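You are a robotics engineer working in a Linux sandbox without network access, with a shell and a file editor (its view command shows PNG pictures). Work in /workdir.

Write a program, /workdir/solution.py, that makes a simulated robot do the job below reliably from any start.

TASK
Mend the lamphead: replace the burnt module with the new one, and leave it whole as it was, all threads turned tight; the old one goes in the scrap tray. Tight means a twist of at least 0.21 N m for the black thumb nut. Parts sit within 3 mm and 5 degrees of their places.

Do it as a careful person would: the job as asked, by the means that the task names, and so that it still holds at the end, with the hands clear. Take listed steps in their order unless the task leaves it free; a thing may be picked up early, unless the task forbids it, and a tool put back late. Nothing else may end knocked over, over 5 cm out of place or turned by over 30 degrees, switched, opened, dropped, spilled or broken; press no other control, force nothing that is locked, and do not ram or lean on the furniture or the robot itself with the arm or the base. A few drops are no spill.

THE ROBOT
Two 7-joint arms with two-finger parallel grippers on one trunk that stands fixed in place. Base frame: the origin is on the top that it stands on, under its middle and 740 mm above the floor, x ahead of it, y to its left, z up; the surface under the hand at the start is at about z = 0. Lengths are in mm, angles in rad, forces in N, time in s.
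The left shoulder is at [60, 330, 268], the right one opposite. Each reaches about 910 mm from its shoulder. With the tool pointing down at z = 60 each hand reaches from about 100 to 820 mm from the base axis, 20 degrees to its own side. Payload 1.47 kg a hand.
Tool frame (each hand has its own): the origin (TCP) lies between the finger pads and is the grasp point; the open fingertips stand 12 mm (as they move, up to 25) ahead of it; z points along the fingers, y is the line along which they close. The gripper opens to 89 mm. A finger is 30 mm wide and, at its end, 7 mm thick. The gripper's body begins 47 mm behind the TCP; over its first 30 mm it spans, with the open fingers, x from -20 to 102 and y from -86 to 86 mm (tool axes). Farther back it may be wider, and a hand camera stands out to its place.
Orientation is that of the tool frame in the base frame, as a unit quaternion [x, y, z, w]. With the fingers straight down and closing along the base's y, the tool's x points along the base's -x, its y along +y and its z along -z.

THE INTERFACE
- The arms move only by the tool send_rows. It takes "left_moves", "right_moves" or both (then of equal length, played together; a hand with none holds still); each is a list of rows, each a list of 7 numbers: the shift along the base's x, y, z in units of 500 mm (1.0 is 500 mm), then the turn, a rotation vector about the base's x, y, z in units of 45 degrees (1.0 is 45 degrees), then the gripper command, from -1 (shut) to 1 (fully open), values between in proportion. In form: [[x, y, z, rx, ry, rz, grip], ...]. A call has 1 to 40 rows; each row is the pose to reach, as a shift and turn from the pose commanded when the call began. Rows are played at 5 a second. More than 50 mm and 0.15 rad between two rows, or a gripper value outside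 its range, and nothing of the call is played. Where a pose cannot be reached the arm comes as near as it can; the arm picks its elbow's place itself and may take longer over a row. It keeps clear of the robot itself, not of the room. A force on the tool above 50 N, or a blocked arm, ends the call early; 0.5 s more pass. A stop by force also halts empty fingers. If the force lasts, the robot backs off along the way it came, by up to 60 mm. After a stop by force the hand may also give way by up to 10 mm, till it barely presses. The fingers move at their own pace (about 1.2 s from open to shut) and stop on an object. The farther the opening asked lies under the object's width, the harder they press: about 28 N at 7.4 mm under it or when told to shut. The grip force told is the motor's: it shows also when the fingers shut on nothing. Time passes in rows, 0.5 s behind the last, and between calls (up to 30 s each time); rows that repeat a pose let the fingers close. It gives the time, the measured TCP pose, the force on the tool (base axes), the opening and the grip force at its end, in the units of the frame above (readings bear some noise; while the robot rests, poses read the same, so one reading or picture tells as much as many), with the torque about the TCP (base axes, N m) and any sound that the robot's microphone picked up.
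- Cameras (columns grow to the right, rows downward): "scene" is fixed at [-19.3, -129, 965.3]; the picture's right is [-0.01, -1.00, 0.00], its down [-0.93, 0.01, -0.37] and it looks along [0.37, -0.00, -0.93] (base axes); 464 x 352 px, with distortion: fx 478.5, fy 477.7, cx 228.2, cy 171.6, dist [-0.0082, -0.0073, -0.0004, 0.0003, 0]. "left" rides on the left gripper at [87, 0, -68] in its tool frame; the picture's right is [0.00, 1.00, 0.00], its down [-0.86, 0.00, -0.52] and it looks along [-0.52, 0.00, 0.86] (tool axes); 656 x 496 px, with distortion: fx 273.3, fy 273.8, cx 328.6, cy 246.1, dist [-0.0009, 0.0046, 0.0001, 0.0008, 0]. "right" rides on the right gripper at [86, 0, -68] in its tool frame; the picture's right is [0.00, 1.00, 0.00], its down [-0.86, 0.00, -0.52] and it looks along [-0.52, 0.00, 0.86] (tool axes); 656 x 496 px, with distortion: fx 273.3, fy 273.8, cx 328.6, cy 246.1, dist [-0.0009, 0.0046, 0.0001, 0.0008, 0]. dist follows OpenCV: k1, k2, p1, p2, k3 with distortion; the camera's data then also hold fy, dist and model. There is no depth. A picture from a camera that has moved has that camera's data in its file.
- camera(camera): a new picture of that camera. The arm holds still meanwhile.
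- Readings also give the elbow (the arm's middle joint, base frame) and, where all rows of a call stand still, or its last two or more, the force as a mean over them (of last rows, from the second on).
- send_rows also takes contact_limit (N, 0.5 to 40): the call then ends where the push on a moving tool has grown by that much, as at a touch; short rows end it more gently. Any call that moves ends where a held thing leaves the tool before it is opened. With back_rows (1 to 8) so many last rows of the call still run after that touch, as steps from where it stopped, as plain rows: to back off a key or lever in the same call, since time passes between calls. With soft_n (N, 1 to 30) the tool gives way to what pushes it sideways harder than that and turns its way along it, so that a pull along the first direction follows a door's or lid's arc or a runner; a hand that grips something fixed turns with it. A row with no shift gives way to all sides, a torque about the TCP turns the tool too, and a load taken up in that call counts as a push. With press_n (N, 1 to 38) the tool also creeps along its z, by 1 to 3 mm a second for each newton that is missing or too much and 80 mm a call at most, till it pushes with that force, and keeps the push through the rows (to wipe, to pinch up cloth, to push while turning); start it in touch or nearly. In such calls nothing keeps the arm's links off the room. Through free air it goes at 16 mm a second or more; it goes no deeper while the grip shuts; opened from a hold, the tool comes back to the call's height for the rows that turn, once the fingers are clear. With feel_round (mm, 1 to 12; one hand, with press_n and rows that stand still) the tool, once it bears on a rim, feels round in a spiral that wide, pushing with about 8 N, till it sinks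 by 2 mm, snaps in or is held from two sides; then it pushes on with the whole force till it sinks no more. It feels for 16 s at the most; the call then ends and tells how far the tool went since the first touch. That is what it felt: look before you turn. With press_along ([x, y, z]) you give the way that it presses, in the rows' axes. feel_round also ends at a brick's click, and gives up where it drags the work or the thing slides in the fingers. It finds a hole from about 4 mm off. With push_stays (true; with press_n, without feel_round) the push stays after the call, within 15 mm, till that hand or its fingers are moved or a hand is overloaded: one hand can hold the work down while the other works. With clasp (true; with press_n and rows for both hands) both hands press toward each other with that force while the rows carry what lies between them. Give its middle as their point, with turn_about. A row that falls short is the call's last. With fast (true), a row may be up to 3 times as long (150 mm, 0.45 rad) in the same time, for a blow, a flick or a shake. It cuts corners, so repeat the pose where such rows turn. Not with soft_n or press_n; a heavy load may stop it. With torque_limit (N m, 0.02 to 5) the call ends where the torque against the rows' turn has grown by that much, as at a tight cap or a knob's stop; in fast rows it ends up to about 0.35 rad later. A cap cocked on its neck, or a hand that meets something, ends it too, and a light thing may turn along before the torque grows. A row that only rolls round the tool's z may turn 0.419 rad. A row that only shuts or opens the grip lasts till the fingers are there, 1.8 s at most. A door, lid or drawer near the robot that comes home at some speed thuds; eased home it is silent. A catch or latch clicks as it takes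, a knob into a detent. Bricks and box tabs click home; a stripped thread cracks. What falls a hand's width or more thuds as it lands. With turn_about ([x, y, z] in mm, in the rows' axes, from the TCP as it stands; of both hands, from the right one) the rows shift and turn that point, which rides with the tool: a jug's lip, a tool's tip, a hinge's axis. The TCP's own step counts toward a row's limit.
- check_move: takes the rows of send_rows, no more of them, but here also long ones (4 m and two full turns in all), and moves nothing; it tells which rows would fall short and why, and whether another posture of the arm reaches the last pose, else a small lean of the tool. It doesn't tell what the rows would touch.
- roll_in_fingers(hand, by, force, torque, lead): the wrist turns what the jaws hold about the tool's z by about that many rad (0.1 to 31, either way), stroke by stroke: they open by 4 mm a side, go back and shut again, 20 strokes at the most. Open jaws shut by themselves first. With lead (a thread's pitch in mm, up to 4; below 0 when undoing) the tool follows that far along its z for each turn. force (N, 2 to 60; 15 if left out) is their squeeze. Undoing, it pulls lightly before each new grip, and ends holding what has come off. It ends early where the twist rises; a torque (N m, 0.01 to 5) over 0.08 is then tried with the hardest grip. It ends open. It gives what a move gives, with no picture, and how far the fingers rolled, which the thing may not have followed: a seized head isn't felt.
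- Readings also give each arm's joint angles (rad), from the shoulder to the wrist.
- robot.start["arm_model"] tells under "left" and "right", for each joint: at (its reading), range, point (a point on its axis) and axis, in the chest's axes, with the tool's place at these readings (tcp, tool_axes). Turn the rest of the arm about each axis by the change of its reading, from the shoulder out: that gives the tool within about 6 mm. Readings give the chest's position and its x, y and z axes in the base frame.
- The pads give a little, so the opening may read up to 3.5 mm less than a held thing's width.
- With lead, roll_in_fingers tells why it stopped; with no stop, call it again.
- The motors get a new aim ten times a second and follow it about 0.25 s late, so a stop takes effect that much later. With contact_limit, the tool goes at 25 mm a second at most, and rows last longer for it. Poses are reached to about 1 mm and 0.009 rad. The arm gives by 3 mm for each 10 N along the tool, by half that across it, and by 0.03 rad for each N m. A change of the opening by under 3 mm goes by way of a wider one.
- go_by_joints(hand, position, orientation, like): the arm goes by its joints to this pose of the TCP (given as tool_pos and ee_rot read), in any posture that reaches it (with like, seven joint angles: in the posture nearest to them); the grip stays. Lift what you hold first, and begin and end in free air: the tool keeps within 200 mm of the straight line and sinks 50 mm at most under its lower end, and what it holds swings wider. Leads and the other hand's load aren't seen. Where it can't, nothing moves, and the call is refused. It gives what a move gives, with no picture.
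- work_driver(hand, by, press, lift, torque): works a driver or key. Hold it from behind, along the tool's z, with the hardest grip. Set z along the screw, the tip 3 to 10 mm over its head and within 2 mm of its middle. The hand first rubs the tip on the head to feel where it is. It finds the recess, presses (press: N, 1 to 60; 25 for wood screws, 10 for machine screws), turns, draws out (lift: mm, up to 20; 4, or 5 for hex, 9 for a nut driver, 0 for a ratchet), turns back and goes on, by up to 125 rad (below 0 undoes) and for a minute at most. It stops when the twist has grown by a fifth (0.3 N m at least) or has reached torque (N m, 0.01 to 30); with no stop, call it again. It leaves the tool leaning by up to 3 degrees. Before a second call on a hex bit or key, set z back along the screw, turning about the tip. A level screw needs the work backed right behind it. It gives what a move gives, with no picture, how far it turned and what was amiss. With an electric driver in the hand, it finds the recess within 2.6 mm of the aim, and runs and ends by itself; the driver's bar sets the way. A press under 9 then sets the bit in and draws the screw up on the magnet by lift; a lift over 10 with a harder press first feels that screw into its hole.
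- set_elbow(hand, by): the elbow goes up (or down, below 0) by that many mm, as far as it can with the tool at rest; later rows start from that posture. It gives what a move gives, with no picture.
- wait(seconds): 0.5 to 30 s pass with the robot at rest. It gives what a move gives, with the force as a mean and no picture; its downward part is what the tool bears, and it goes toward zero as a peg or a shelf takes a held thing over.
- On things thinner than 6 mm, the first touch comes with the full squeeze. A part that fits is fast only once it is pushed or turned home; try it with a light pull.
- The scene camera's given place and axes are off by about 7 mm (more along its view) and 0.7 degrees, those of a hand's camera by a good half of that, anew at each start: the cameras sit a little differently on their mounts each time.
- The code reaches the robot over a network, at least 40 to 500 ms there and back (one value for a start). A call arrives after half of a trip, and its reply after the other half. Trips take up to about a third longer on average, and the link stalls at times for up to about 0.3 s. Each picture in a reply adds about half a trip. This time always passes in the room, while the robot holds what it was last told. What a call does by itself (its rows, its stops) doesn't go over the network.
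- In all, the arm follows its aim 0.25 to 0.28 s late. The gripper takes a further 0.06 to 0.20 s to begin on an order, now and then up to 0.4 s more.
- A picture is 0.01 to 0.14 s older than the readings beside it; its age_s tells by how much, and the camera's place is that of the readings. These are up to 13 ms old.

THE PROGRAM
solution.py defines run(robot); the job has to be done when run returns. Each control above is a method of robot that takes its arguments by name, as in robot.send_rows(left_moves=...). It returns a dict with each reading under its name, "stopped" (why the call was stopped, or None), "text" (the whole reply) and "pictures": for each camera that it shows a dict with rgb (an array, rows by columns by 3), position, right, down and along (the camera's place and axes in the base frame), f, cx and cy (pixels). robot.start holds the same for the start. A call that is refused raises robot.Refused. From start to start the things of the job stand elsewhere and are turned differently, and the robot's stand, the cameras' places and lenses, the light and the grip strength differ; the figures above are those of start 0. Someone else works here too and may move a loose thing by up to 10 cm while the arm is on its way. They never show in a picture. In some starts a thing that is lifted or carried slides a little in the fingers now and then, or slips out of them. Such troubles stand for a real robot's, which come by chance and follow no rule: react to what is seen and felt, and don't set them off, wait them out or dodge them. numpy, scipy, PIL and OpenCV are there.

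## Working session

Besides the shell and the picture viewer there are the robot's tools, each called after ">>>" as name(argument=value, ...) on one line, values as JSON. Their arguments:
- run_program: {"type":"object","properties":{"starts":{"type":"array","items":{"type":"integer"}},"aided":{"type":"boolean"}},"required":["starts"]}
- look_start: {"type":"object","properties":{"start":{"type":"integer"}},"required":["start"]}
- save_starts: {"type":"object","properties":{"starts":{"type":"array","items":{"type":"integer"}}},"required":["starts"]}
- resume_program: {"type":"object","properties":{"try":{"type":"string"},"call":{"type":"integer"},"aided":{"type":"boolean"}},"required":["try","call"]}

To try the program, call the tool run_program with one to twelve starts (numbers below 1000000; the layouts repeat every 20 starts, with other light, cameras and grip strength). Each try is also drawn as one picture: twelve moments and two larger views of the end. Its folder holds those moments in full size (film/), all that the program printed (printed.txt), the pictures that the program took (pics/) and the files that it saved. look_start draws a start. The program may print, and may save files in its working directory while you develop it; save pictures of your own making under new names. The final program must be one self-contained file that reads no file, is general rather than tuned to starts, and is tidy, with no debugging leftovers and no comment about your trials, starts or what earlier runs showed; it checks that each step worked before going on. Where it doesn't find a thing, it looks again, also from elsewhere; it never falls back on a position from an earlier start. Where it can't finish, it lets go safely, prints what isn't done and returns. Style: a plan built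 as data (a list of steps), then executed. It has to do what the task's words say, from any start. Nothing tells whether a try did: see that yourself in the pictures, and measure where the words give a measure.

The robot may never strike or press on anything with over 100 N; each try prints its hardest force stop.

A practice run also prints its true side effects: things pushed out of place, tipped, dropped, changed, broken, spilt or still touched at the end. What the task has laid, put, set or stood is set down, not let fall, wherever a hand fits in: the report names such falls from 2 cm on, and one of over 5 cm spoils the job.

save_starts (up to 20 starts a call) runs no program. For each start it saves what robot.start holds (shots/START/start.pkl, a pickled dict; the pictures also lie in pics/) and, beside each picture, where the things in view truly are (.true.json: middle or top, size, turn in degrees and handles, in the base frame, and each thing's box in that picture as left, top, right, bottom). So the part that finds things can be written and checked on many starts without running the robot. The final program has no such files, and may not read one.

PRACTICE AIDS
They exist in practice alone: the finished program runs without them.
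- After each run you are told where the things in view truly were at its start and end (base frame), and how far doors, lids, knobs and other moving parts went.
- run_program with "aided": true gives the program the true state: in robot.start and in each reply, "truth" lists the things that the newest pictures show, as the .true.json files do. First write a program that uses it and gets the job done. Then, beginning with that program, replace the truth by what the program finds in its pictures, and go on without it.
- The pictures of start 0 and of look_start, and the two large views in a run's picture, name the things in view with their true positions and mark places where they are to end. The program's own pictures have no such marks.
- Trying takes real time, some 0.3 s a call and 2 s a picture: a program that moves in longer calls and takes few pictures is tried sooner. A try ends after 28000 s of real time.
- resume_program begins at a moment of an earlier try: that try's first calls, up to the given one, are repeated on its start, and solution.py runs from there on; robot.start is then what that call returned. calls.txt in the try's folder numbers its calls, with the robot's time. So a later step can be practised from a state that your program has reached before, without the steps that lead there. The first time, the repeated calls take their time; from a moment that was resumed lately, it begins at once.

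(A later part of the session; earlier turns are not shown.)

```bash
        self.grip = float(np.clip(opening / 44.5 - 1, -1, 1))

    def set_fingers(self, opening):
        self.spread(opening)
        self.reply = self.robot.send_rows(**self.rows(self.pose, [self.pose] * 3))

    def close_on(self, thing):
        self.set_fingers(0)
        if abs(self.opening - thing.shape.width + 0.5) > 3:
            found = self.opening
            self.set_fingers(thing.shape.width + 16)
            raise Trouble(f"the fingers shut to {found:.0f} mm, not on the {thing.name}")
        self.take_up(thing)

    def take_up(self, thing):
        """Note that the thing is held; the pads have centred it and turned it square to them."""
        hold = inv(self.pose) @ thing.pose
        square = wrap(yaw_of(hold), thing.shape.symmetry) if thing.shape.symmetry else 0
        self.hold = frame(yaw=-square) @ hold
        self.hold[1, 3] = 0
        self.load, thing.place = thing, "hand"

    def release(self, place):
        thing, self.load = self.load, None
        thing.place, thing.pose = place, self.pose @ self.hold
        self.set_fingers(thing.shape.width + 14)

    def check_load(self):
        thing = self.load
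        if thing:
            thing.pose = self.pose @ self.hold
            if self.opening < thing.shape.width - 5:
                self.load, thing.place = None, "lost"
                raise Trouble(f"the {thing.name} slipped out of the fingers")

    def roll(self, by, torque):
        """Turn a nut along its thread; gives how far the fingers rolled and why they stopped."""
        self.reply = self.robot.roll_in_fingers(hand=self.name, by=by, force=15, torque=torque,
                                                lead=float(np.copysign(THREAD_PITCH, by)))
        self.spread(self.opening if self.opening > NUT.width + 4 else 0)
        return abs(self.reply.get("fingers rolled", 0)), self.reply["stopped"] or ""

    def raise_elbow(self):
        self.reply = self.robot.set_elbow(hand=self.name, by=300)
        self.check_load()

E
cat > src/d_bench.py <<'E'

# ---------------------------------------------------------------- the bench

CELL = 5.0
GROUND = lattice(np.arange(0, 800, CELL), np.arange(-800, 800, CELL), 0)
HOVER = 42.0                  # height over a grasp from which the hand takes its last look


class Bench:
    """What is known of the table and of all that stands on it."""

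    def __init__(self):
        self.things = {thing.name: thing for thing in (
            Thing("first nut", NUT, (STUDS[0], 90.0)),
            Thing("second nut", NUT, (STUDS[1], 90.0)),
            Thing("hood", HOOD, (0.0, 79.0)),
            Thing("lens plate", LENS, (0.0, 70.0)),
            Thing("reflector", REFLECTOR, (0.0, 58.0)),
            Thing("burnt module", BURNT),
            Thing("new module", MODULE, place="table"),
            Thing("scrap tray", TRAY, place="table"))}
        self.lamp = None
        self.leaflet = None
        self.bare = None      # the cells of GROUND where the bare table has been seen

    def seat(self, thing):
        return self.lamp @ frame(thing.seat[0], 0, thing.seat[1])

    def set_lamp(self, hood):
        self.lamp = upright(hood, 0)
        for thing in self.things.values():
            if thing.seat and thing.place == "lamp":
                thing.pose = self.seat(thing)

    def bodies(self, skip):
        yield from ROBOT_BODY
        if self.leaflet is not None:
            yield self.leaflet, LEAFLET
        if self.lamp is not None:
            yield from ((self.lamp @ frame(x), shape) for x, shape in LAMP_BODY)
        for thing in self.things.values():
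            if thing.pose is not None and thing.place not in ("hand", "lost") and thing not in skip:
                yield thing.pose, thing.shape

    def heights(self, points, margin, skip=()):
        """The height of what stands within the margin of each point."""
        top = np.zeros(points.shape[:-1])
        for pose, shape in self.bodies(skip):
            x, y, _ = np.moveaxis(carry(inv(upright(pose, 0)), points), -1, 0)
            height = np.minimum(shape.height, shape.slope * np.maximum(y + shape.width / 2 + margin, 0.01))
            top = np.maximum(top, np.where(shape.depth(x, y) < margin, pose[2, 3] + height, 0))
        return top

    def screen(self, skip):
        """A test for points that lie under other things, or behind them as seen from an eye."""
        def screened(eye, points):
            hidden = self.heights(points, 4, skip) > max(points[0, 0, 2] - 12, 0)
            for z in (25, 40, 55, 75, 100, 150, 220):
                if points[0, 0, 2] < z < eye[2]:
                    hidden |= self.heights(points + (eye - points) * (z - points[..., 2:]) / (eye[2] - points[..., 2:]), 3, skip) > z
            return hidden
        return screened

    def is_clear(self, hand, opening, skip):
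        """Whether the gripper keeps off everything at this pose."""
        points = carry(hand, gripper_points(opening))
        tops = self.heights(points, 4, skip)
        return np.all(points[:, 2] > np.where(tops > 0, tops + 4, 0))

    def route(self, arm, goal, bow):
        """Waypoints to the goal, or to a place over it, that keep the hand and its load over everything."""
        here, turn = arm.pose, arm.turn_to(goal)
        body = gripper_points(arm.opening if arm.load else max(arm.opening, 44.5 * (arm.grip + 1)))
        if arm.load:
            shape = arm.load.shape
            body = np.r_[body, carry(arm.hold, slab(-shape.length / 2, shape.length / 2, shape.width / 2, 0))]
        leans = [gap(np.eye(4), frame(yaw=-yaw_of(pose)) @ pose) * (0, 0, 0, 1, 1, 1) for pose in (here, goal)]
        count = int(np.clip(max((apart(here, goal) + bow) / 25, abs(turn) / 0.13), 1, 34))
        poses, needs = [], []
        for share in np.linspace(0, 1, count + 1):
            x, y = here[:2, 3] + share * (goal - here)[:2, 3]
            pose = frame(x + bow * np.sin(PI * share), y, 0, yaw_of(here) + share * turn)
            poses.append(pose @ twist(leans[0] + share * (leans[1] - leans[0])))
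            points = carry(poses[-1], body)
            needs.append(np.max(np.maximum(self.heights(points, 12), 20) + 16 - points[:, 2]))
        line = np.linspace(here[2, 3], goal[2, 3], count + 1)
        zs = np.maximum(ndimage.maximum_filter1d(needs, 3), line.min() if arm.load else line)
        zs[0], zs[-1] = max(zs[0], line[0]), max(zs[-1], line[-1])
        zs = np.minimum(np.maximum.accumulate(zs), np.maximum.accumulate(zs[::-1])[::-1])
        if zs.max() > 480:
            return None
        return [raised(pose, z) for pose, z in zip(poses, zs)] + [raised(poses[-1], max(needs[-1], line[-1]))]

    def spots(self, arm, taker):
        """Poses for the arm's load on bare table where the taker can get at it again, the best first."""
        thing, shape = arm.load, arm.load.shape
        free = self.bare & (self.heights(GROUND, 4) == 0)
        room = ndimage.distance_transform_edt(np.pad(free, 1))[1:-1, 1:-1] * CELL
        places = GROUND[::4, ::4].reshape(-1, 3)
        cost = norm(places - self.lamp[:3, 3], axis=1)
        for user in {arm, taker}:
            cost += 4 * np.maximum(abs(norm(places - user.shoulder[:3, 3], axis=1) - 420) - 100, 0)
        bearings = np.arctan2(*(places - arm.shoulder[:3, 3]).T[1::-1])
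        choices = []
        for yaw in np.arange(12) * PI / 6:
            spine = carry(frame(yaw=yaw), lattice(np.linspace(-0.5, 0.5, 7) * (shape.length - shape.width), [0], 0))
            cells = (places + spine - GROUND[0, 0])[..., :2] / CELL
            around = ndimage.map_coordinates(room, np.moveaxis(cells, -1, 0), order=1).min(0) - shape.width / 2
            winding = abs(wrap(bearings - yaw + yaw_of(arm.hold) + PI))
            total = cost - 2.5 * np.minimum(around, 85) + 30 * winding
            choices += [(total[i], i, yaw) for i in np.flatnonzero((around > 32) & (winding < 2.1))]
        offered = []
        for _, i, yaw in sorted(choices):
            pose = frame(*places[i], yaw)
            if all(apart(pose, other) > 50 for other in offered) and self.is_clear(pose @ inv(arm.hold), shape.width + 30, [thing]):
                offered.append(pose)
                yield pose
            if len(offered) == 8:
                return

    def block(self, pose, shape):
        """Keep this part of the table out of use."""
        x, y, _ = np.moveaxis(carry(inv(upright(pose, 0)), GROUND), -1, 0)
        self.bare &= shape.depth(x, y) > 10

E
cat > src/e_job.py <<'E'

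# ---------------------------------------------------------------- the job

class Job:
    def __init__(self, robot):
        self.arms = [Arm(robot, "left"), Arm(robot, "right")]
        self.main, self.helper = self.arms
        self.bench = Bench()
        self.things = self.bench.things

    # ---- getting about

    def approach(self, arm, goals, hover=0.0):
        """Go to the height `hover` over the first of the goals that is in reach; gives that goal."""
        for goal in goals:
            self.make_way_for(arm)
            for bow in (0, 70, 150):
                route = self.bench.route(arm, raised(goal, hover), bow)
                if route and arm.can_follow(route + [goal] * bool(hover)):
                    arm.go(*route)
                    return goal
        return None

    def reach(self, arm, goals, what, hover=0.0):
        goal = self.approach(arm, goals, hover)
        if goal is None:
            raise Trouble(f"the {arm.name} hand finds no way to {what}")
        return goal

    def park(self, arm):
        if norm(gap(arm.pose, arm.parking)[:3]) > 20:
            route = self.bench.route(arm, arm.parking, 0)
            if route is None or not arm.can_follow(route):
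                arm.go(raised(arm.pose, max(0, 300 - arm.pose[2, 3])))
                route = self.bench.route(arm, arm.parking, 100)
            if route is None:
                raise Trouble(f"the {arm.name} hand finds no way aside")
            arm.go(*route, step=45)

    def make_way_for(self, arm):
        self.park(self.helper if arm is self.main else self.main)

    def handy(self, arm, poses):
        """Those of the hand's poses that its wrist allows, the handiest first."""
        poses = [pose for pose in poses if abs(arm.winding(pose)) < 2.75 and apart(pose, arm.shoulder) < 780]
        return sorted(poses, key=lambda pose: abs(arm.winding(pose)) + 0.3 * abs(arm.turn_to(pose)))

    # ---- looking

    def look_at(self, arm, pose, height, aside=0.0):
        """A picture of a place from about this height; aside turns the hand from its handiest heading."""
        radius = np.clip(apart(pose, arm.shoulder), 270, 590)
        stand = arm.shoulder @ frame(yaw=arm.bearing(pose)) @ frame(radius, 0, height)
        stand[0, 3] = max(stand[0, 3], 190)
        first = np.clip(arm.winding(arm.pose), -1.4, 1.4) + aside
        windings = [wrap(first + more, 4.6) for more in (0, -0.8, 0.8, -1.6, 1.6)]
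        self.reach(arm, (arm.wound(stand, w) @ frame(x=25) for w in windings), "a view")
        return arm.look()

    def sight(self, thing, view, reach, floor=0.0):
        """Whether the view shows the thing near its last place; if so, its pose is renewed."""
        shape, skip = thing.shape, [thing] + [self.things["scrap tray"]] * (floor == TRAY_FLOOR)
        pose, score = search([view], shape, upright(thing.pose, floor), reach, self.bench.screen(skip))
        if score < 0.45:
            return False
        if shape is not TRAY:
            pose, support = refine_level([view], shape, pose)
            if support < 0.45:
                return False
        thing.pose = pose
        return True

    def find(self, thing, arm=None):
        """Look for a loose thing: at its last place, then from higher up and from other sides."""
        arm = arm or self.main
        for height, reach, aside in ((150, 130, 0), (190, 200, 1.5), (250, 280, 1.5), (300, 450, 1.5), (300, 450, 1.5)):
            if self.sight(thing, self.look_at(arm, thing.pose, height, aside), reach):
                thing.place = "table"
                return
        raise Trouble(f"the {thing.name} is nowhere to be seen")

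    def check_hold(self, arm):
        """Measure how the load sits in the hand; gives how far it has slid, in mm at its ends."""
        shape, view = arm.load.shape, arm.look()
        spread = (4, 0.7, 3, 0.004, 0.1, 0.01) if shape.length > 100 else (4, 0.7, 0.05, 1e-5, 1e-5, 0.02 * bool(shape.symmetry) + 1e-5)
        lean = gap(np.eye(4), frame(yaw=-yaw_of(arm.hold)) @ arm.hold)[3:]
        square = frame(*arm.hold[:3, 3], 0) @ twist([0, 0, 0, *carry(frame(yaw=yaw_of(arm.hold)), lean)])
        pose, support = refine([view], shape, view.hand @ square, spread, reach=16)
        if support < 0.45:
            return np.inf
        change = gap(square, inv(view.hand) @ pose)
        arm.hold = inv(view.hand) @ pose @ inv(square) @ arm.hold
        return norm(change[:3]) + norm(change[3:]) * shape.length / 2

    # ---- picking up and setting down

    def grasps(self, arm, thing, leans, shifts=(0,)):
        """Poses of the open hand round a loose thing that touch nothing else."""
        shape = thing.shape
        for shift in shifts:
            for lean in leans:
                low = 15 * np.sin(abs(lean)) * 0.8 - (shape.grip - fingertip(shape.width)) * (lean != 0) * 0.3
                tips = twist([0, 0, shape.grip - fingertip(shape.width) + low, 0, lean, 0]) @ frame(z=fingertip(shape.width))
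                hands = [thing.pose @ frame(x=shift, yaw=turn) @ tips for turn in shape.turns()]
                hands = [hand for hand in self.handy(arm, hands) if self.bench.is_clear(hand, shape.width + 22, [thing])]
                yield from hands[:3]

    def take(self, thing, arm, leans=(0,), shifts=(0,)):
        """Pick a loose thing up; False where this hand cannot get at it."""
        for _ in range(5):
            arm.spread(thing.shape.width + 22)
            grasp = self.approach(arm, self.grasps(arm, thing, leans, shifts), HOVER)
            if grasp is None:
                return False
            expected = thing.pose
            if not self.sight(thing, arm.look(), 110):
                self.find(thing, arm)
            elif apart(expected, thing.pose) < 8 and abs(yaw_of(inv(expected) @ thing.pose)) < 0.15:
                grasp = thing.pose @ inv(expected) @ grasp
                arm.settle(raised(grasp, 22), 0.7)
                if arm.feel_to(grasp, 4):
                    raise Trouble(f"the fingers met something beside the {thing.name}")
                arm.close_on(thing)
                self.check_hold(arm)
                arm.lift(12)
                return True
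        raise Trouble(f"the {thing.name} does not keep its place")

    def hand_over(self, thing, taker):
        """Move a thing that the taker cannot grasp squarely to a place where it can."""
        giver = self.helper if taker is self.main else self.main
        leans = (0.25, -0.25, 0.45, -0.45)
        shifts = (0, 45, -45) if thing.shape.length > 100 else (0,)
        for arm, manner in ((giver, (0,)), (taker, (0, *leans)), (giver, (0, *leans))):
            if self.take(thing, arm, manner, shifts):
                return self.lay_aside(arm, taker)
        raise Trouble(f"neither hand can get at the {thing.name}")

    def fetch(self, thing, arm):
        """Get a loose thing squarely into this hand."""
        if thing.place == "lost":
            self.find(thing)
        if thing.place == "table" and not self.take(thing, arm):
            self.find(thing)
            self.hand_over(thing, arm)
            if not self.take(thing, arm):
                raise Trouble(f"the {arm.name} hand cannot get at the {thing.name}")

    def set_down(self, arm, hand, place):
        """Lower the load by touch to where it should rest, and let go of it there."""
        arm.settle(raised(hand, arm.pose[2, 3] - hand[2, 3]), 1.5)
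        arm.feel_to(raised(hand, -6), 3)
        if arm.pose[2, 3] > hand[2, 3] + 7:
            self.bench.block(hand, arm.load.shape)
            raise Trouble(f"the {arm.load.name} met something on the way down")
        thing = arm.load
        arm.release(place)
        thing.pose = upright(thing.pose, TRAY_FLOOR if place == "tray" else 0)
        arm.go(raised(arm.pose, HOVER + 10))

    def lay_aside(self, arm, taker):
        thing = arm.load
        spots = (spot @ inv(arm.hold) for spot in self.bench.spots(arm, taker))
        spot = self.reach(arm, spots, f"a free place for the {thing.name}", hover=20) @ arm.hold
        if thing.shape.length > 100:
            self.check_hold(arm)
        self.set_down(arm, spot @ inv(arm.hold), "table")
        if not self.sight(thing, arm.look(), 60):
            self.find(thing, arm)

    # ---- at the lamphead

    def lower_over(self, thing, hands):
        """Bring the open fingers round a part that sits in the lamphead."""
        arm = self.main
        arm.spread(thing.shape.width + 16)
        grasp = self.reach(arm, hands, f"the {thing.name}", hover=20)
        arm.settle(raised(grasp, 20), 0.5)
        if arm.feel_to(grasp, 5):
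            raise Trouble(f"the fingers met something beside the {thing.name}")

    def across_lamp(self, poses):
        """Of a part's poses, those at which the fingers close across the lamphead."""
        return [pose for pose in poses if abs(np.sin(yaw_of(pose) - yaw_of(self.bench.lamp))) < 0.5]

    def lift_off(self, thing):
        arm = self.main
        hands = [thing.pose @ frame(z=thing.shape.grip, yaw=turn) for turn in thing.shape.turns()]
        self.lower_over(thing, self.handy(arm, self.across_lamp(hands)))
        arm.close_on(thing)
        arm.lift(STUD_TOP + 8 - thing.pose[2, 3] if thing.shape.length > 100 else 22)

    def at_stud(self, nut):
        """Poses of the hand round a nut that sits on its stud."""
        grasp = self.bench.seat(nut) @ frame(z=NUT.grip)
        return [self.main.wound(grasp, winding) for winding in (0, 0.7, -0.7, 1.4, -1.4)]

    def unscrew(self, nut):
        arm = self.main
        self.lower_over(nut, [raised(hand, nut.pose[2, 3] - nut.seat[1]) for hand in self.at_stud(nut)])
        for _ in range(7):
            _, stopped = arm.roll(-31, torque=0.6)
            nut.pose = raised(self.bench.seat(nut), max(0, min(arm.pose[2, 3] - NUT.grip - nut.seat[1], 7)))
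            if stopped and abs(arm.opening - NUT.width) < 3:
                nut.pose = arm.pose @ frame(z=-NUT.grip)
                arm.take_up(nut)
                arm.lift(16)
                return self.unwind(arm)
            if stopped:
                break
        raise Trouble(f"the {nut.name} does not come off ({stopped or 'it turns on and on'})")

    def unwind(self, arm):
        """Turn the wrist back after rolling and bring the elbow up again."""
        self.approach(arm, [arm.wound(arm.pose, 0)])
        arm.raise_elbow()

    def bring_over_seat(self, thing, seats, entry):
        """Carry the load to just over the height `entry` at its seat; gives the pose that it is to have."""
        arm = self.main
        hands = [upright(seat, entry) @ inv(arm.hold) for seat in seats]
        seat = self.reach(arm, hands, f"the seat of the {thing.name}", hover=12) @ arm.hold
        if self.check_hold(arm) > (14 if thing.shape.length > 100 else 1.2):
            raise Trouble(f"the {thing.name} has slid in the fingers")
        return upright(seat, thing.seat[1])

    def underside(self):
        return (self.main.pose @ self.main.hold)[2, 3]

    # ---- the steps of the plan

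    def survey(self):
        """Look the table over from both sides and find the things on it."""
        bench, views = self.bench, []
        for arm in self.arms:
            arm.go(upright(arm.pose, arm.parking[2, 3]))
        for arm in self.arms:
            self.park(arm)
        for arm in self.arms:
            own = [arm.look()] if apart(arm.pose, arm.parking) < 20 else []
            for x, y, yaw in ((350, 330, -PI / 2), (350, 100, PI), (300, 50, PI / 2)):
                x += np.random.default_rng(len(views) + int(arm.reply["time_s"])).uniform(-20, 20)
                if self.approach(arm, [frame(x, y * arm.side, arm.parking[2, 3], yaw * arm.side)]) is not None:
                    own.append(arm.look())
            arm.camera.learn_table(own)
            views += own
        bare = np.any([(value > 0.5) & seen for value, seen in (overhead(view, "table", GROUND) for view in views)], 0)
        bench.bare = ~ndimage.binary_opening(~bare)
        leaflet, score = find_leaflet(GROUND, bench.bare)
        bench.leaflet = leaflet if score > 0.7 else None
        for name, z in (("hood", self.things["hood"].seat[1]), ("scrap tray", 0), ("new module", 0)):
            thing = self.things[name]
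            pose, score = search(views, thing.shape, frame(350, 0, z, -PI / 2), 620, bench.screen([thing]) if not z else None)
            if score < 0.35:
                raise Trouble(f"the {name} is nowhere to be seen")
            thing.pose = pose
            if z:
                bench.set_lamp(pose)
        module = self.things["new module"].pose
        self.main, self.helper = sorted(self.arms, key=lambda arm: apart(arm.shoulder, bench.lamp) + 0.1 * apart(arm.shoulder, module))

    def measure_lamp(self):
        """Find the lamphead's exact pose, and the camera's error with it, from views all round the hood."""
        arm, hood = self.main, self.things["hood"]
        arm.spread(89)
        views = []
        for heights, turn, order in (((200, 200), PI / 4, 1), ((112, 150), PI / 2, -1)):
            hands = [self.bench.lamp @ frame(z=heights[i % 2], yaw=i * turn) for i in range(round(2 * PI / turn))]
            for hand in sorted(self.handy(arm, hands), key=lambda hand: order * arm.winding(hand)):
                if self.approach(arm, [hand]) is not None:
                    views.append(arm.look())
            if len(views) < 4:
                raise Trouble("too few views of the lamphead are in reach")
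            pose, support = refine_level(views, HOOD, hood.pose, reach=16, calibrate=True)
            if support < 0.6:
                raise Trouble("the hood's outline does not fit the pictures")
            self.bench.set_lamp(pose)
        arm.camera.doubt = 0.01

    def remove(self, name):
        """Take a nut or a plate off the lamphead and lay it on the table."""
        thing = self.things[name]
        if thing.place == "lamp":
            self.unscrew(thing) if thing.shape is NUT else self.lift_off(thing)
        if thing.place == "hand":
            self.lay_aside(self.main, self.main)
        if thing.place == "lost":
            self.find(thing)

    def nest_brightness(self):
        """How white the tops of the three modules are."""
        arm, lamp = self.main, self.bench.lamp
        arm.spread(70)
        self.reach(arm, self.handy(arm, [lamp @ frame(z=150, yaw=yaw) @ frame(x=45) for yaw in np.arange(4) * PI / 2]), "a view of the modules")
        view = arm.look()
        rim = np.array([(x, y, NEST_FLOOR + MODULE.height) for x in (-13, 0, 13) for y in (-13, 0, 13) if x or y])
        return [np.median(view.sample(view.measure("white"), carry(lamp @ frame(x), rim))) for x in NESTS]

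    def spot_burnt(self):
        whiteness = self.nest_brightness()
        darkest, second = np.sort(whiteness)[:2]
        if darkest > 0.2 or second < 0.5:
            raise Trouble("the modules do not show which one is burnt")
        burnt = self.things["burnt module"]
        burnt.seat = self.things["new module"].seat = (NESTS[int(np.argmin(whiteness))], NEST_FLOOR)
        burnt.pose = self.bench.seat(burnt)

    def scrap(self, name):
        """Take the burnt module out and set it down in the scrap tray."""
        thing, tray = self.things[name], self.things["scrap tray"]
        if thing.place == "lamp":
            self.lift_off(thing)
        for arm in (self.main, self.helper):
            if thing.place == "tray":
                return
            if self.main.load and arm is self.helper:
                self.lay_aside(self.main, arm)
            self.fetch(thing, arm)
            for _ in range(4):
                floors = [tray.pose @ frame(z=TRAY_FLOOR, yaw=turn) @ inv(arm.hold) for turn in np.arange(8) * PI / 4]
                hand = self.approach(arm, self.handy(arm, floors)[:3], hover=75)
                if hand is None:
                    break
                expected = tray.pose
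                if not self.sight(tray, arm.look(), 110):
                    self.find(tray, arm)
                elif apart(expected, tray.pose) < 8:
                    self.set_down(arm, hand, "tray")
                    return self.check_scrapped(thing, arm)
        raise Trouble("neither hand can get at the scrap tray")

    def check_scrapped(self, thing, arm):
        tray = self.things["scrap tray"]
        view = self.look_at(arm, thing.pose, 140)
        if not self.sight(tray, view, 110):
            self.find(tray, arm)
            view = arm.look()
        thing.pose = upright(tray.pose, TRAY_FLOOR)
        if not self.sight(thing, view, 50, TRAY_FLOOR) or TRAY.depth(*(inv(tray.pose) @ thing.pose)[:2, 3]) > -12:
            thing.place = "lost"
            raise Trouble(f"the {thing.name} is not to be seen in the tray")

    def nest(self, name):
        """Set the new module into the empty nest."""
        arm, thing = self.main, self.things[name]
        if thing.place == "lamp":
            self.lift_off(thing)
            self.lay_aside(arm, arm)
        self.fetch(thing, arm)
        hands = [self.bench.seat(thing) @ frame(yaw=turn) @ inv(arm.hold) for turn in MODULE.turns()]
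        seats = [hand @ arm.hold for hand in self.handy(arm, self.across_lamp(hands))]
        seat = self.bring_over_seat(thing, seats, NEST_FLOOR + MODULE.height)
        hand = seat @ inv(arm.hold)
        arm.settle(raised(hand, MODULE.height + 4))
        arm.feel_to(raised(hand, -3), 4, step=2.5)
        if NEST_FLOOR + 1.5 < self.underside() < NEST_FLOOR + 7:
            arm.move(arm.pose, press_n=8, feel_round=3)
        if self.underside() > NEST_FLOOR + 2.5:
            raise Trouble(f"the {name} does not go down into its nest")
        arm.release("lamp")
        thing.pose = seat
        arm.lift(35)
        thing.pose, support = refine_level([arm.look()], MODULE, seat)
        if support < 0.45 or apart(thing.pose, seat) > 1.8 or abs(yaw_of(inv(seat) @ thing.pose)) > 0.06:
            raise Trouble(f"the {name} does not sit squarely in its nest")

    def stack(self, name):
        """Thread a plate onto the two studs and lower it to its seat, the way round it was."""
        arm, thing = self.main, self.things[name]
        self.fetch(thing, arm)
        seats = [self.bench.seat(thing) @ frame(yaw=turn) for turn in thing.shape.turns()]
        seat = self.bring_over_seat(thing, [s for s in seats if self.handy(arm, [s @ inv(arm.hold)])], STUD_TOP)
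        for along, across in ((0, 0), (0, 0), (1.2, 0), (-1.2, 0), (0, 1.2), (0, -1.2)):
            hand = seat @ frame(along, across) @ inv(arm.hold)
            arm.settle(raised(hand, STUD_TOP + 4 - thing.seat[1]))
            arm.feel_to(raised(hand, STUD_TOP - 8 - thing.seat[1]), 9, step=2)
            height = STUD_TOP + 1
            while thing.seat[1] + 0.8 < self.underside() < height - 2.5:
                height = self.underside()
                arm.feel_to(raised(arm.pose, thing.seat[1] - 3 - height), 9)
            if self.underside() < thing.seat[1] + 2.2:
                arm.release("lamp")
                thing.pose = seat
                return arm.lift(18)
            arm.lift(STUD_TOP + 14 - self.underside())
            if self.check_hold(arm) > 14:
                break
        raise Trouble(f"the {name} does not go onto the studs")

    def start_nut(self, nut):
        """Set a nut onto the beginning of its stud's thread."""
        arm = self.main
        self.fetch(nut, arm)
        seat = self.bring_over_seat(nut, [hand @ arm.hold for hand in self.at_stud(nut)], STUD_TOP)
        over = upright(self.bench.seat(nut), STUD_TOP + 3) @ frame(yaw=yaw_of(seat) - yaw_of(self.bench.lamp))
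        for along, across in ((0, 0), (0.9, 0), (-0.9, 0), (0, 0.9), (0, -0.9), (1.8, 0), (-1.8, 0)):
            hand = over @ frame(along, across) @ inv(arm.hold)
            arm.settle(hand, 0.3)
            arm.feel_to(raised(hand, -13), 5, step=1.5)
            if self.underside() < STUD_TOP - 4.5:
                nut.place, nut.pose, arm.load = "lamp", upright(over, self.underside()), None
                return
            arm.lift(hand[2, 3] - arm.pose[2, 3])
        raise Trouble(f"the {nut.name} does not go onto its stud")

    def screw_on(self, name):
        """Put a nut on its stud and turn it down until it is tight on the hood."""
        arm, nut = self.main, self.things[name]
        if nut.place == "lamp":
            self.unscrew(nut)
            self.lay_aside(arm, arm)
        self.start_nut(nut)
        left, stopped = (nut.pose[2, 3] - nut.seat[1] + 2.2) / THREAD_PITCH * 2 * PI, ""
        for _ in range(7):
            rolled, stopped = arm.roll(float(np.clip(left, 1, 31)), TIGHT)
            left -= rolled
            if stopped or left < 0.5:
                break
        down = abs(arm.pose[2, 3] - NUT.grip - nut.seat[1]) < 2.2
        if "torque" not in stopped or not down:
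            raise Trouble(f"the {name} did not come tight on the hood ({stopped or 'the twist never rose'})")
        nut.pose = self.bench.seat(nut)
        arm.lift(25)
        self.unwind(arm)

    def check_tight(self, name):
        """Try a nut once more: it must bear the full twist without turning on."""
        arm, nut = self.main, self.things[name]
        self.lower_over(nut, self.at_stud(nut))
        for _ in range(3):
            rolled, stopped = arm.roll(1.5, TIGHT)
            if "torque" in stopped and rolled < 0.25:
                arm.lift(25)
                return self.unwind(arm)
        raise Trouble(f"the {name} does not bear the twist")

    def inspect(self):
        """See that the hood sits in its place and that the burnt module still lies in the tray."""
        hood, tray = self.things["hood"], self.things["scrap tray"]
        self.main.spread(89)
        views = [self.look_at(self.main, hood.pose, 190, aside) for aside in (0, 1.5)]
        pose, support = refine(views, HOOD, self.bench.seat(hood), (3, 3, 3, 0.03, 0.03, 0.05))
        miss = gap(self.bench.seat(hood), pose)
        if support < 0.6 or norm(miss[:3]) > 2.5 or norm(miss[3:]) > 0.04:
            raise Trouble("the hood does not sit in its place")

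    def clear_hands(self):
        for arm in self.arms:
            self.park(arm)

    # ---- after trouble

    def recover(self):
        """Get the hands free of the work, and empty, so that the step can begin anew."""
        for arm in self.arms:
            if not arm.load and arm.opening < 5:
                arm.set_fingers(40)
            if arm.pose[2, 3] < 150:
                on_lamp = arm.load and self.bench.heights(arm.pose[None, :3, 3], 20)[0] > 50
                arm.lift(max(20, STUD_TOP + 10 - (arm.pose @ arm.hold)[2, 3]) if on_lamp else 25)
            if arm.load:
                self.lay_aside(arm, self.main)

    def let_go(self):
        """Put down whatever is held where it is, and move the hands off."""
        for arm in self.arms:
            if arm.load:
                arm.feel_to(raised(arm.pose, -(arm.pose @ arm.hold)[2, 3] - 5), 3)
                arm.release("lost")
        self.clear_hands()


PLAN = [
    ("find the things on the table", Job.survey),
    ("measure the lamphead", Job.measure_lamp),
    ("unscrew the first nut", Job.remove, "first nut"),
    ("unscrew the second nut", Job.remove, "second nut"),
    ("take the hood off", Job.remove, "hood"),
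    ("take the lens plate off", Job.remove, "lens plate"),
    ("take the reflector off", Job.remove, "reflector"),
    ("tell which module is burnt", Job.spot_burnt),
    ("put the burnt module in the scrap tray", Job.scrap, "burnt module"),
    ("set the new module in", Job.nest, "new module"),
    ("put the reflector back", Job.stack, "reflector"),
    ("put the lens plate back", Job.stack, "lens plate"),
    ("put the hood back", Job.stack, "hood"),
    ("screw the first nut on", Job.screw_on, "first nut"),
    ("screw the second nut on", Job.screw_on, "second nut"),
    ("check that the first nut is tight", Job.check_tight, "first nut"),
    ("check that the second nut is tight", Job.check_tight, "second nut"),
    ("look the lamphead over", Job.inspect),
    ("move the hands clear", Job.clear_hands),
]
ATTEMPTS = 6


def attempt(robot, what, action, *arguments):
    """Whether an action went through; says what was amiss if not."""
    try:
        action(*arguments)
    except (Trouble, robot.Refused) as trouble:
        print(f"{what}: {trouble}")
        return False
    return True


def run(robot):
    job = Job(robot)
    for number, (what, step, *arguments) in enumerate(PLAN):
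        for _ in range(ATTEMPTS):
            if attempt(robot, what, step, job, *arguments):
                break
            any(attempt(robot, "free the hands", job.recover) for _ in range(3))
        else:
            attempt(robot, "let go", job.let_go)
            print("Not done: " + "; ".join(what for what, *_ in PLAN[number:]))
            return
    print("Done: the lamphead is mended, both nuts are tight and the burnt module is in the scrap tray.")
E
cat > dev/debug.py <<'E'


# ================================================================ development logging
import pickle as _pk, time as _tm, sys as _sys, traceback as _tb
_LOG = open("log.txt", "w")
_STATE = {"n": 0, "job": None, "t": 0}
def _log(*a):
    print(f"[{_STATE['t']:.0f}]", *a, file=_LOG); _LOG.flush()
def _p(pose):
    if pose is None: return "None"
    lean = np.degrees(gap(np.eye(4), frame(yaw=-yaw_of(pose)) @ pose)[3:5])
    return f"({pose[0,3]:.1f},{pose[1,3]:.1f},{pose[2,3]:.1f} y{np.degrees(yaw_of(pose)):.1f} l{lean[0]:.1f},{lean[1]:.1f})"
def _fmt(x):
    if isinstance(x, np.ndarray) and x.shape == (4, 4): return _p(x)
    if isinstance(x, (Thing, Arm)): return x.name
    if isinstance(x, Shape): return x.tone
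    if isinstance(x, View): return f"view{x.n}"
    if isinstance(x, (float, np.floating)): return f"{x:.2f}"
    if isinstance(x, (tuple, list)) and len(x) < 4: return "[" + " ".join(map(_fmt, x)) + "]"
    if isinstance(x, (str, int, bool, np.bool_)) or x is None: return str(x)[:200]
    return "."
def _trace(owner, name):
    f = owner[name] if isinstance(owner, dict) else getattr(owner, name)
    def g(*a, **k):
        r = f(*a, **k)
        extra = ""
        if a and isinstance(a[0], Arm):
            m = a[0]; _STATE["t"] = m.reply["time_s"]
            extra = f" @{_p(m.pose)} op{m.opening} F{m.read('ft_force').tolist()} j{m.read('joint angles').round(1).tolist()}" + (f" STOP {m.reply['stopped'][:140]}" if m.reply["stopped"] else "")
            if name == "move": a = (a[0], a[-1])
        if name == "check_hold": extra = " hold" + _p(a[1].hold)
        _log(name, *[_fmt(x) for x in a], "->", _fmt(r), extra)
        return r
    if isinstance(owner, dict): owner[name] = g
    else: setattr(owner, name, g)
for _n in ("move", "roll", "set_fingers", "raise_elbow"): _trace(Arm, _n)
for _n in ("check_hold", "sight", "nest_brightness"): _trace(Job, _n)
for _n in ("search", "refine", "find_leaflet"): _trace(globals(), _n)
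def _look(self):
    o = self.robot.camera(camera=self.name)
    v = View(self.camera, o["pictures"][self.name], self.opening)
    _STATE["n"] += 1; v.n = _STATE["n"]
    pic = dict(o["pictures"][self.name]); pic["rgb"] = cv2.imencode(".png", pic["rgb"])[1]
    _pk.dump({"picture": pic, "opening": self.opening, "camera": vars(self.camera), "truth": o.get("truth"), "hold": self.hold if self.load else None,
              "load": self.load and self.load.name}, open(f"v{v.n:03d}.pkl", "wb"))
    near = [f"{t['name']}{t['centre']}y{t['yaw']}t{t['tilt']}" for t in o.get("truth") or [] if "centre" in t and np.hypot(*(np.array(t["centre"][:2]) - v.hand[:2, 3])) < 130 and t["centre"][2] not in (51,)]
    _log("look", self.name, v.n, _p(v.hand), *near)
    return v
Arm.look = _look
def _can(self, poses):
    try: t = self.robot.check_move(**self.rows(self.pose, poses))["text"]
    except self.robot.Refused as e: t = "fall short REFUSED " + str(e)
    if "fall short" in t: _log("  no way", self.name, _p(poses[-1]), len(poses), t[:170])
    return "fall short" not in t
Arm.can_follow = _can
def attempt(robot, what, action, *arguments):
    _log("=====", what)
    try:
        action(*arguments)
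    except (Trouble, robot.Refused) as trouble:
        print(f"[{_STATE['t']:.0f}] {what}: {str(trouble)[:200]}"); _log("!!!!!", what, trouble)
        return False
    if what == "measure the lamphead":
        j = arguments[0]; print(j.main.name, "lamp", _p(j.bench.lamp)); _log("camera", gap(np.eye(4), j.main.camera.error).round(4), _p(j.bench.lamp))
    return True
E
cat > dev/build.sh <<'E'
#!/bin/bash
cd /workdir
cat src/a_geometry.py src/b_vision.py src/c_arm.py src/d_bench.py src/e_job.py > final.py
if [ "$1" = final ]; then cp final.py solution.py; else cat final.py dev/debug.py $1 > solution.py; fi
python3 -m py_compile solution.py && wc -l solution.py
E
chmod +x dev/build.sh; dev/build.sh; python3 -m pyflakes final.py 2>&1 | head
sed -i 's/overhead(V,.table.,P)/(overhead(v,"table",P) for v in V)/' dev/t2.py
sed -i 's/p,s=refine(A,HOOD,frame(302,-203,79,-PI\/2+.02),LEVEL,16,True)/p,s=refine_level(A,HOOD,frame(302,-203,79,-PI\/2+.02),16,True);C["right"].doubt=.01/; s/refine(\[v\],shape,q,LEVEL,10)/refine_level([v],shape,q)/; s/refine(\[v\],shape,p0,HELD,16)/refine([v],shape,p0,(4, 0.7, 3, 0.004, 0.1, 0.01) if shape.length > 100 else (4, 0.7, 0.05, 1e-5, 1e-5, 0.02 * bool(shape.symmetry) + 1e-5),16)/; s/\[2,.3,1.5,0,.02,.002\]/([2,.3,1.5,0,.02,.002] if shape.length>100 else [2,.3,0,0,0,0])/; s/draw(v,shape,p)/draw(v,shape.mark or shape,p)/' dev/t3.py; python3 dev/t3.py
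```

```text
1259 solution.py
python3.13: No module named pyflakes
0.10 -0.05 0.00 yaw 0.03 0.8436619718309859 [-1.6132  2.5987  1.8254 -0.0027  0.0028 -0.0045] 0.6077396869659424
010_start0/refl0_0.pkl search -0.59 -2.59 0.00 yaw -1.14 0.65 | fit -0.69 -0.35 0.00 yaw 0.16 s1.00
010_start0/refl1.pkl search -0.59 -0.59 0.00 yaw -1.14 0.85 | fit 0.15 -0.35 0.00 yaw -0.11 s1.00
010_start0/refl2.pkl held -0.14 -0.68 1.02 yaw -0.12 pitch 0.38 s0.95 | -0.13 -0.69 0.99 yaw -0.11 pitch 0.38 s0.95 | -0.26 -0.05 1.18 yaw -0.20 pitch 0.29 s0.66 0
010_start0/refl3.pkl held 0.07 -0.55 0.89 yaw -0.17 pitch 0.08 s0.98 | 0.07 -0.56 0.88 yaw -0.17 pitch 0.08 s0.98 | 0.07 -0.55 0.89 yaw -0.17 pitch 0.08 s0.98 0
010_start0/lens0_0.pkl search -1.34 -3.34 0.00 yaw -1.67 0.97 | fit -0.18 -0.01 0.00 yaw -0.35 s0.98
010_start0/lens1.pkl search 0.66 -3.34 0.00 yaw -1.67 0.85 | fit 0.47 -0.44 0.00 yaw 0.17 s0.99
010_start0/lens2.pkl held 0.60 -0.66 -0.74 yaw -0.32 pitch 0.09 s0.99 | 0.60 -0.66 -0.74 yaw -0.32 pitch 0.09 s0.99 | 0.60 -0.66 -0.74 yaw -0.32 pitch 0.09 s0.99 0
010_start0/lens3.pkl held 0.26 -0.56 0.35 yaw 0.08 pitch 0.18 s1.00 | 0.26 -0.56 0.36 yaw 0.08 pitch 0.18 s1.00 | 0.26 -0.57 0.35 yaw 0.09 pitch 0.18 s1.00 0
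010_start0/hood0_0.pkl search 0.00 -2.00 0.00 yaw -0.78 0.96 | fit 0.25 -0.60 0.00 yaw -0.35 s1.00
010_start0/hood1.pkl search 0.00 -4.00 0.00 yaw -0.78 0.84 | fit -0.07 -0.90 0.00 yaw -0.26 s1.00
010_start0/hood2.pkl held 0.22 -0.14 -0.47 yaw 0.24 pitch 0.24 s1.00 | 0.22 -0.14 -0.47 yaw 0.24 pitch 0.24 s1.00 | 0.22 -0.14 -0.47 yaw 0.24 pitch 0.24 s1.00 0
010_start0/hood3.pkl held 0.12 -0.70 -0.02 yaw 0.10 pitch 0.09 s1.00 | 0.12 -0.70 -0.02 yaw 0.11 pitch 0.09 s1.00 | 0.12 -0.70 -0.01 yaw 0.10 pitch 0.09 s1.00 0
011_start0/nut0_0_0.pkl search 0.79 -1.21 0.00 yaw -0.00 0.91 | fit 0.22 -0.35 0.00 yaw -0.00 s1.00
011_start0/nut0_1.pkl search -1.21 -71.21 0.00 yaw -0.00 0.72 | fit -1.52 -70.51 0.00 yaw -0.00 s0.34
011_start0/nut0_2.pkl held 0.76 0.61 -0.00 yaw 0.00 pitch 0.00 s1.00 | 0.75 0.61 -0.00 yaw 0.00 pitch 0.00 s1.00 | 0.77 0.61 -0.00 yaw -0.00 pitch 0.00 s1.00 0
011_start0/nut0_3.pkl held 0.12 -0.53 -0.00 yaw 0.00 pitch 0.00 s1.00 | 0.13 -0.53 -0.00 yaw -0.00 pitch 0.00 s1.00 | 0.13 -0.52 -0.00 yaw -0.00 pitch 0.00 s1.00 0
009_start0/nm0.pkl search -0.63 -0.63 0.00 yaw 6.17 0.94 | fit 0.20 0.38 0.00 yaw 0.79 s1.00
009_start0/nm1.pkl search -0.63 -0.63 0.00 yaw 6.17 0.76 | fit 0.25 0.17 0.00 yaw 0.51 s1.00
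009_start0/nm2.pkl held -0.14 -0.02 -0.00 yaw -0.24 pitch 0.00 s0.85 | -0.13 -0.02 -0.00 yaw -0.25 pitch 0.00 s0.85 | -0.14 -0.02 -0.00 yaw -0.24 pitch 0.00 s0.87 0
009_start0/nm3.pkl held -0.15 0.44 0.00 yaw 0.36 pitch -0.00 s0.76 | 0.11 0.53 0.00 yaw 0.46 pitch -0.00 s0.81 | -0.19 0.42 0.00 yaw 0.36 pitch -0.00 s0.76 0
```

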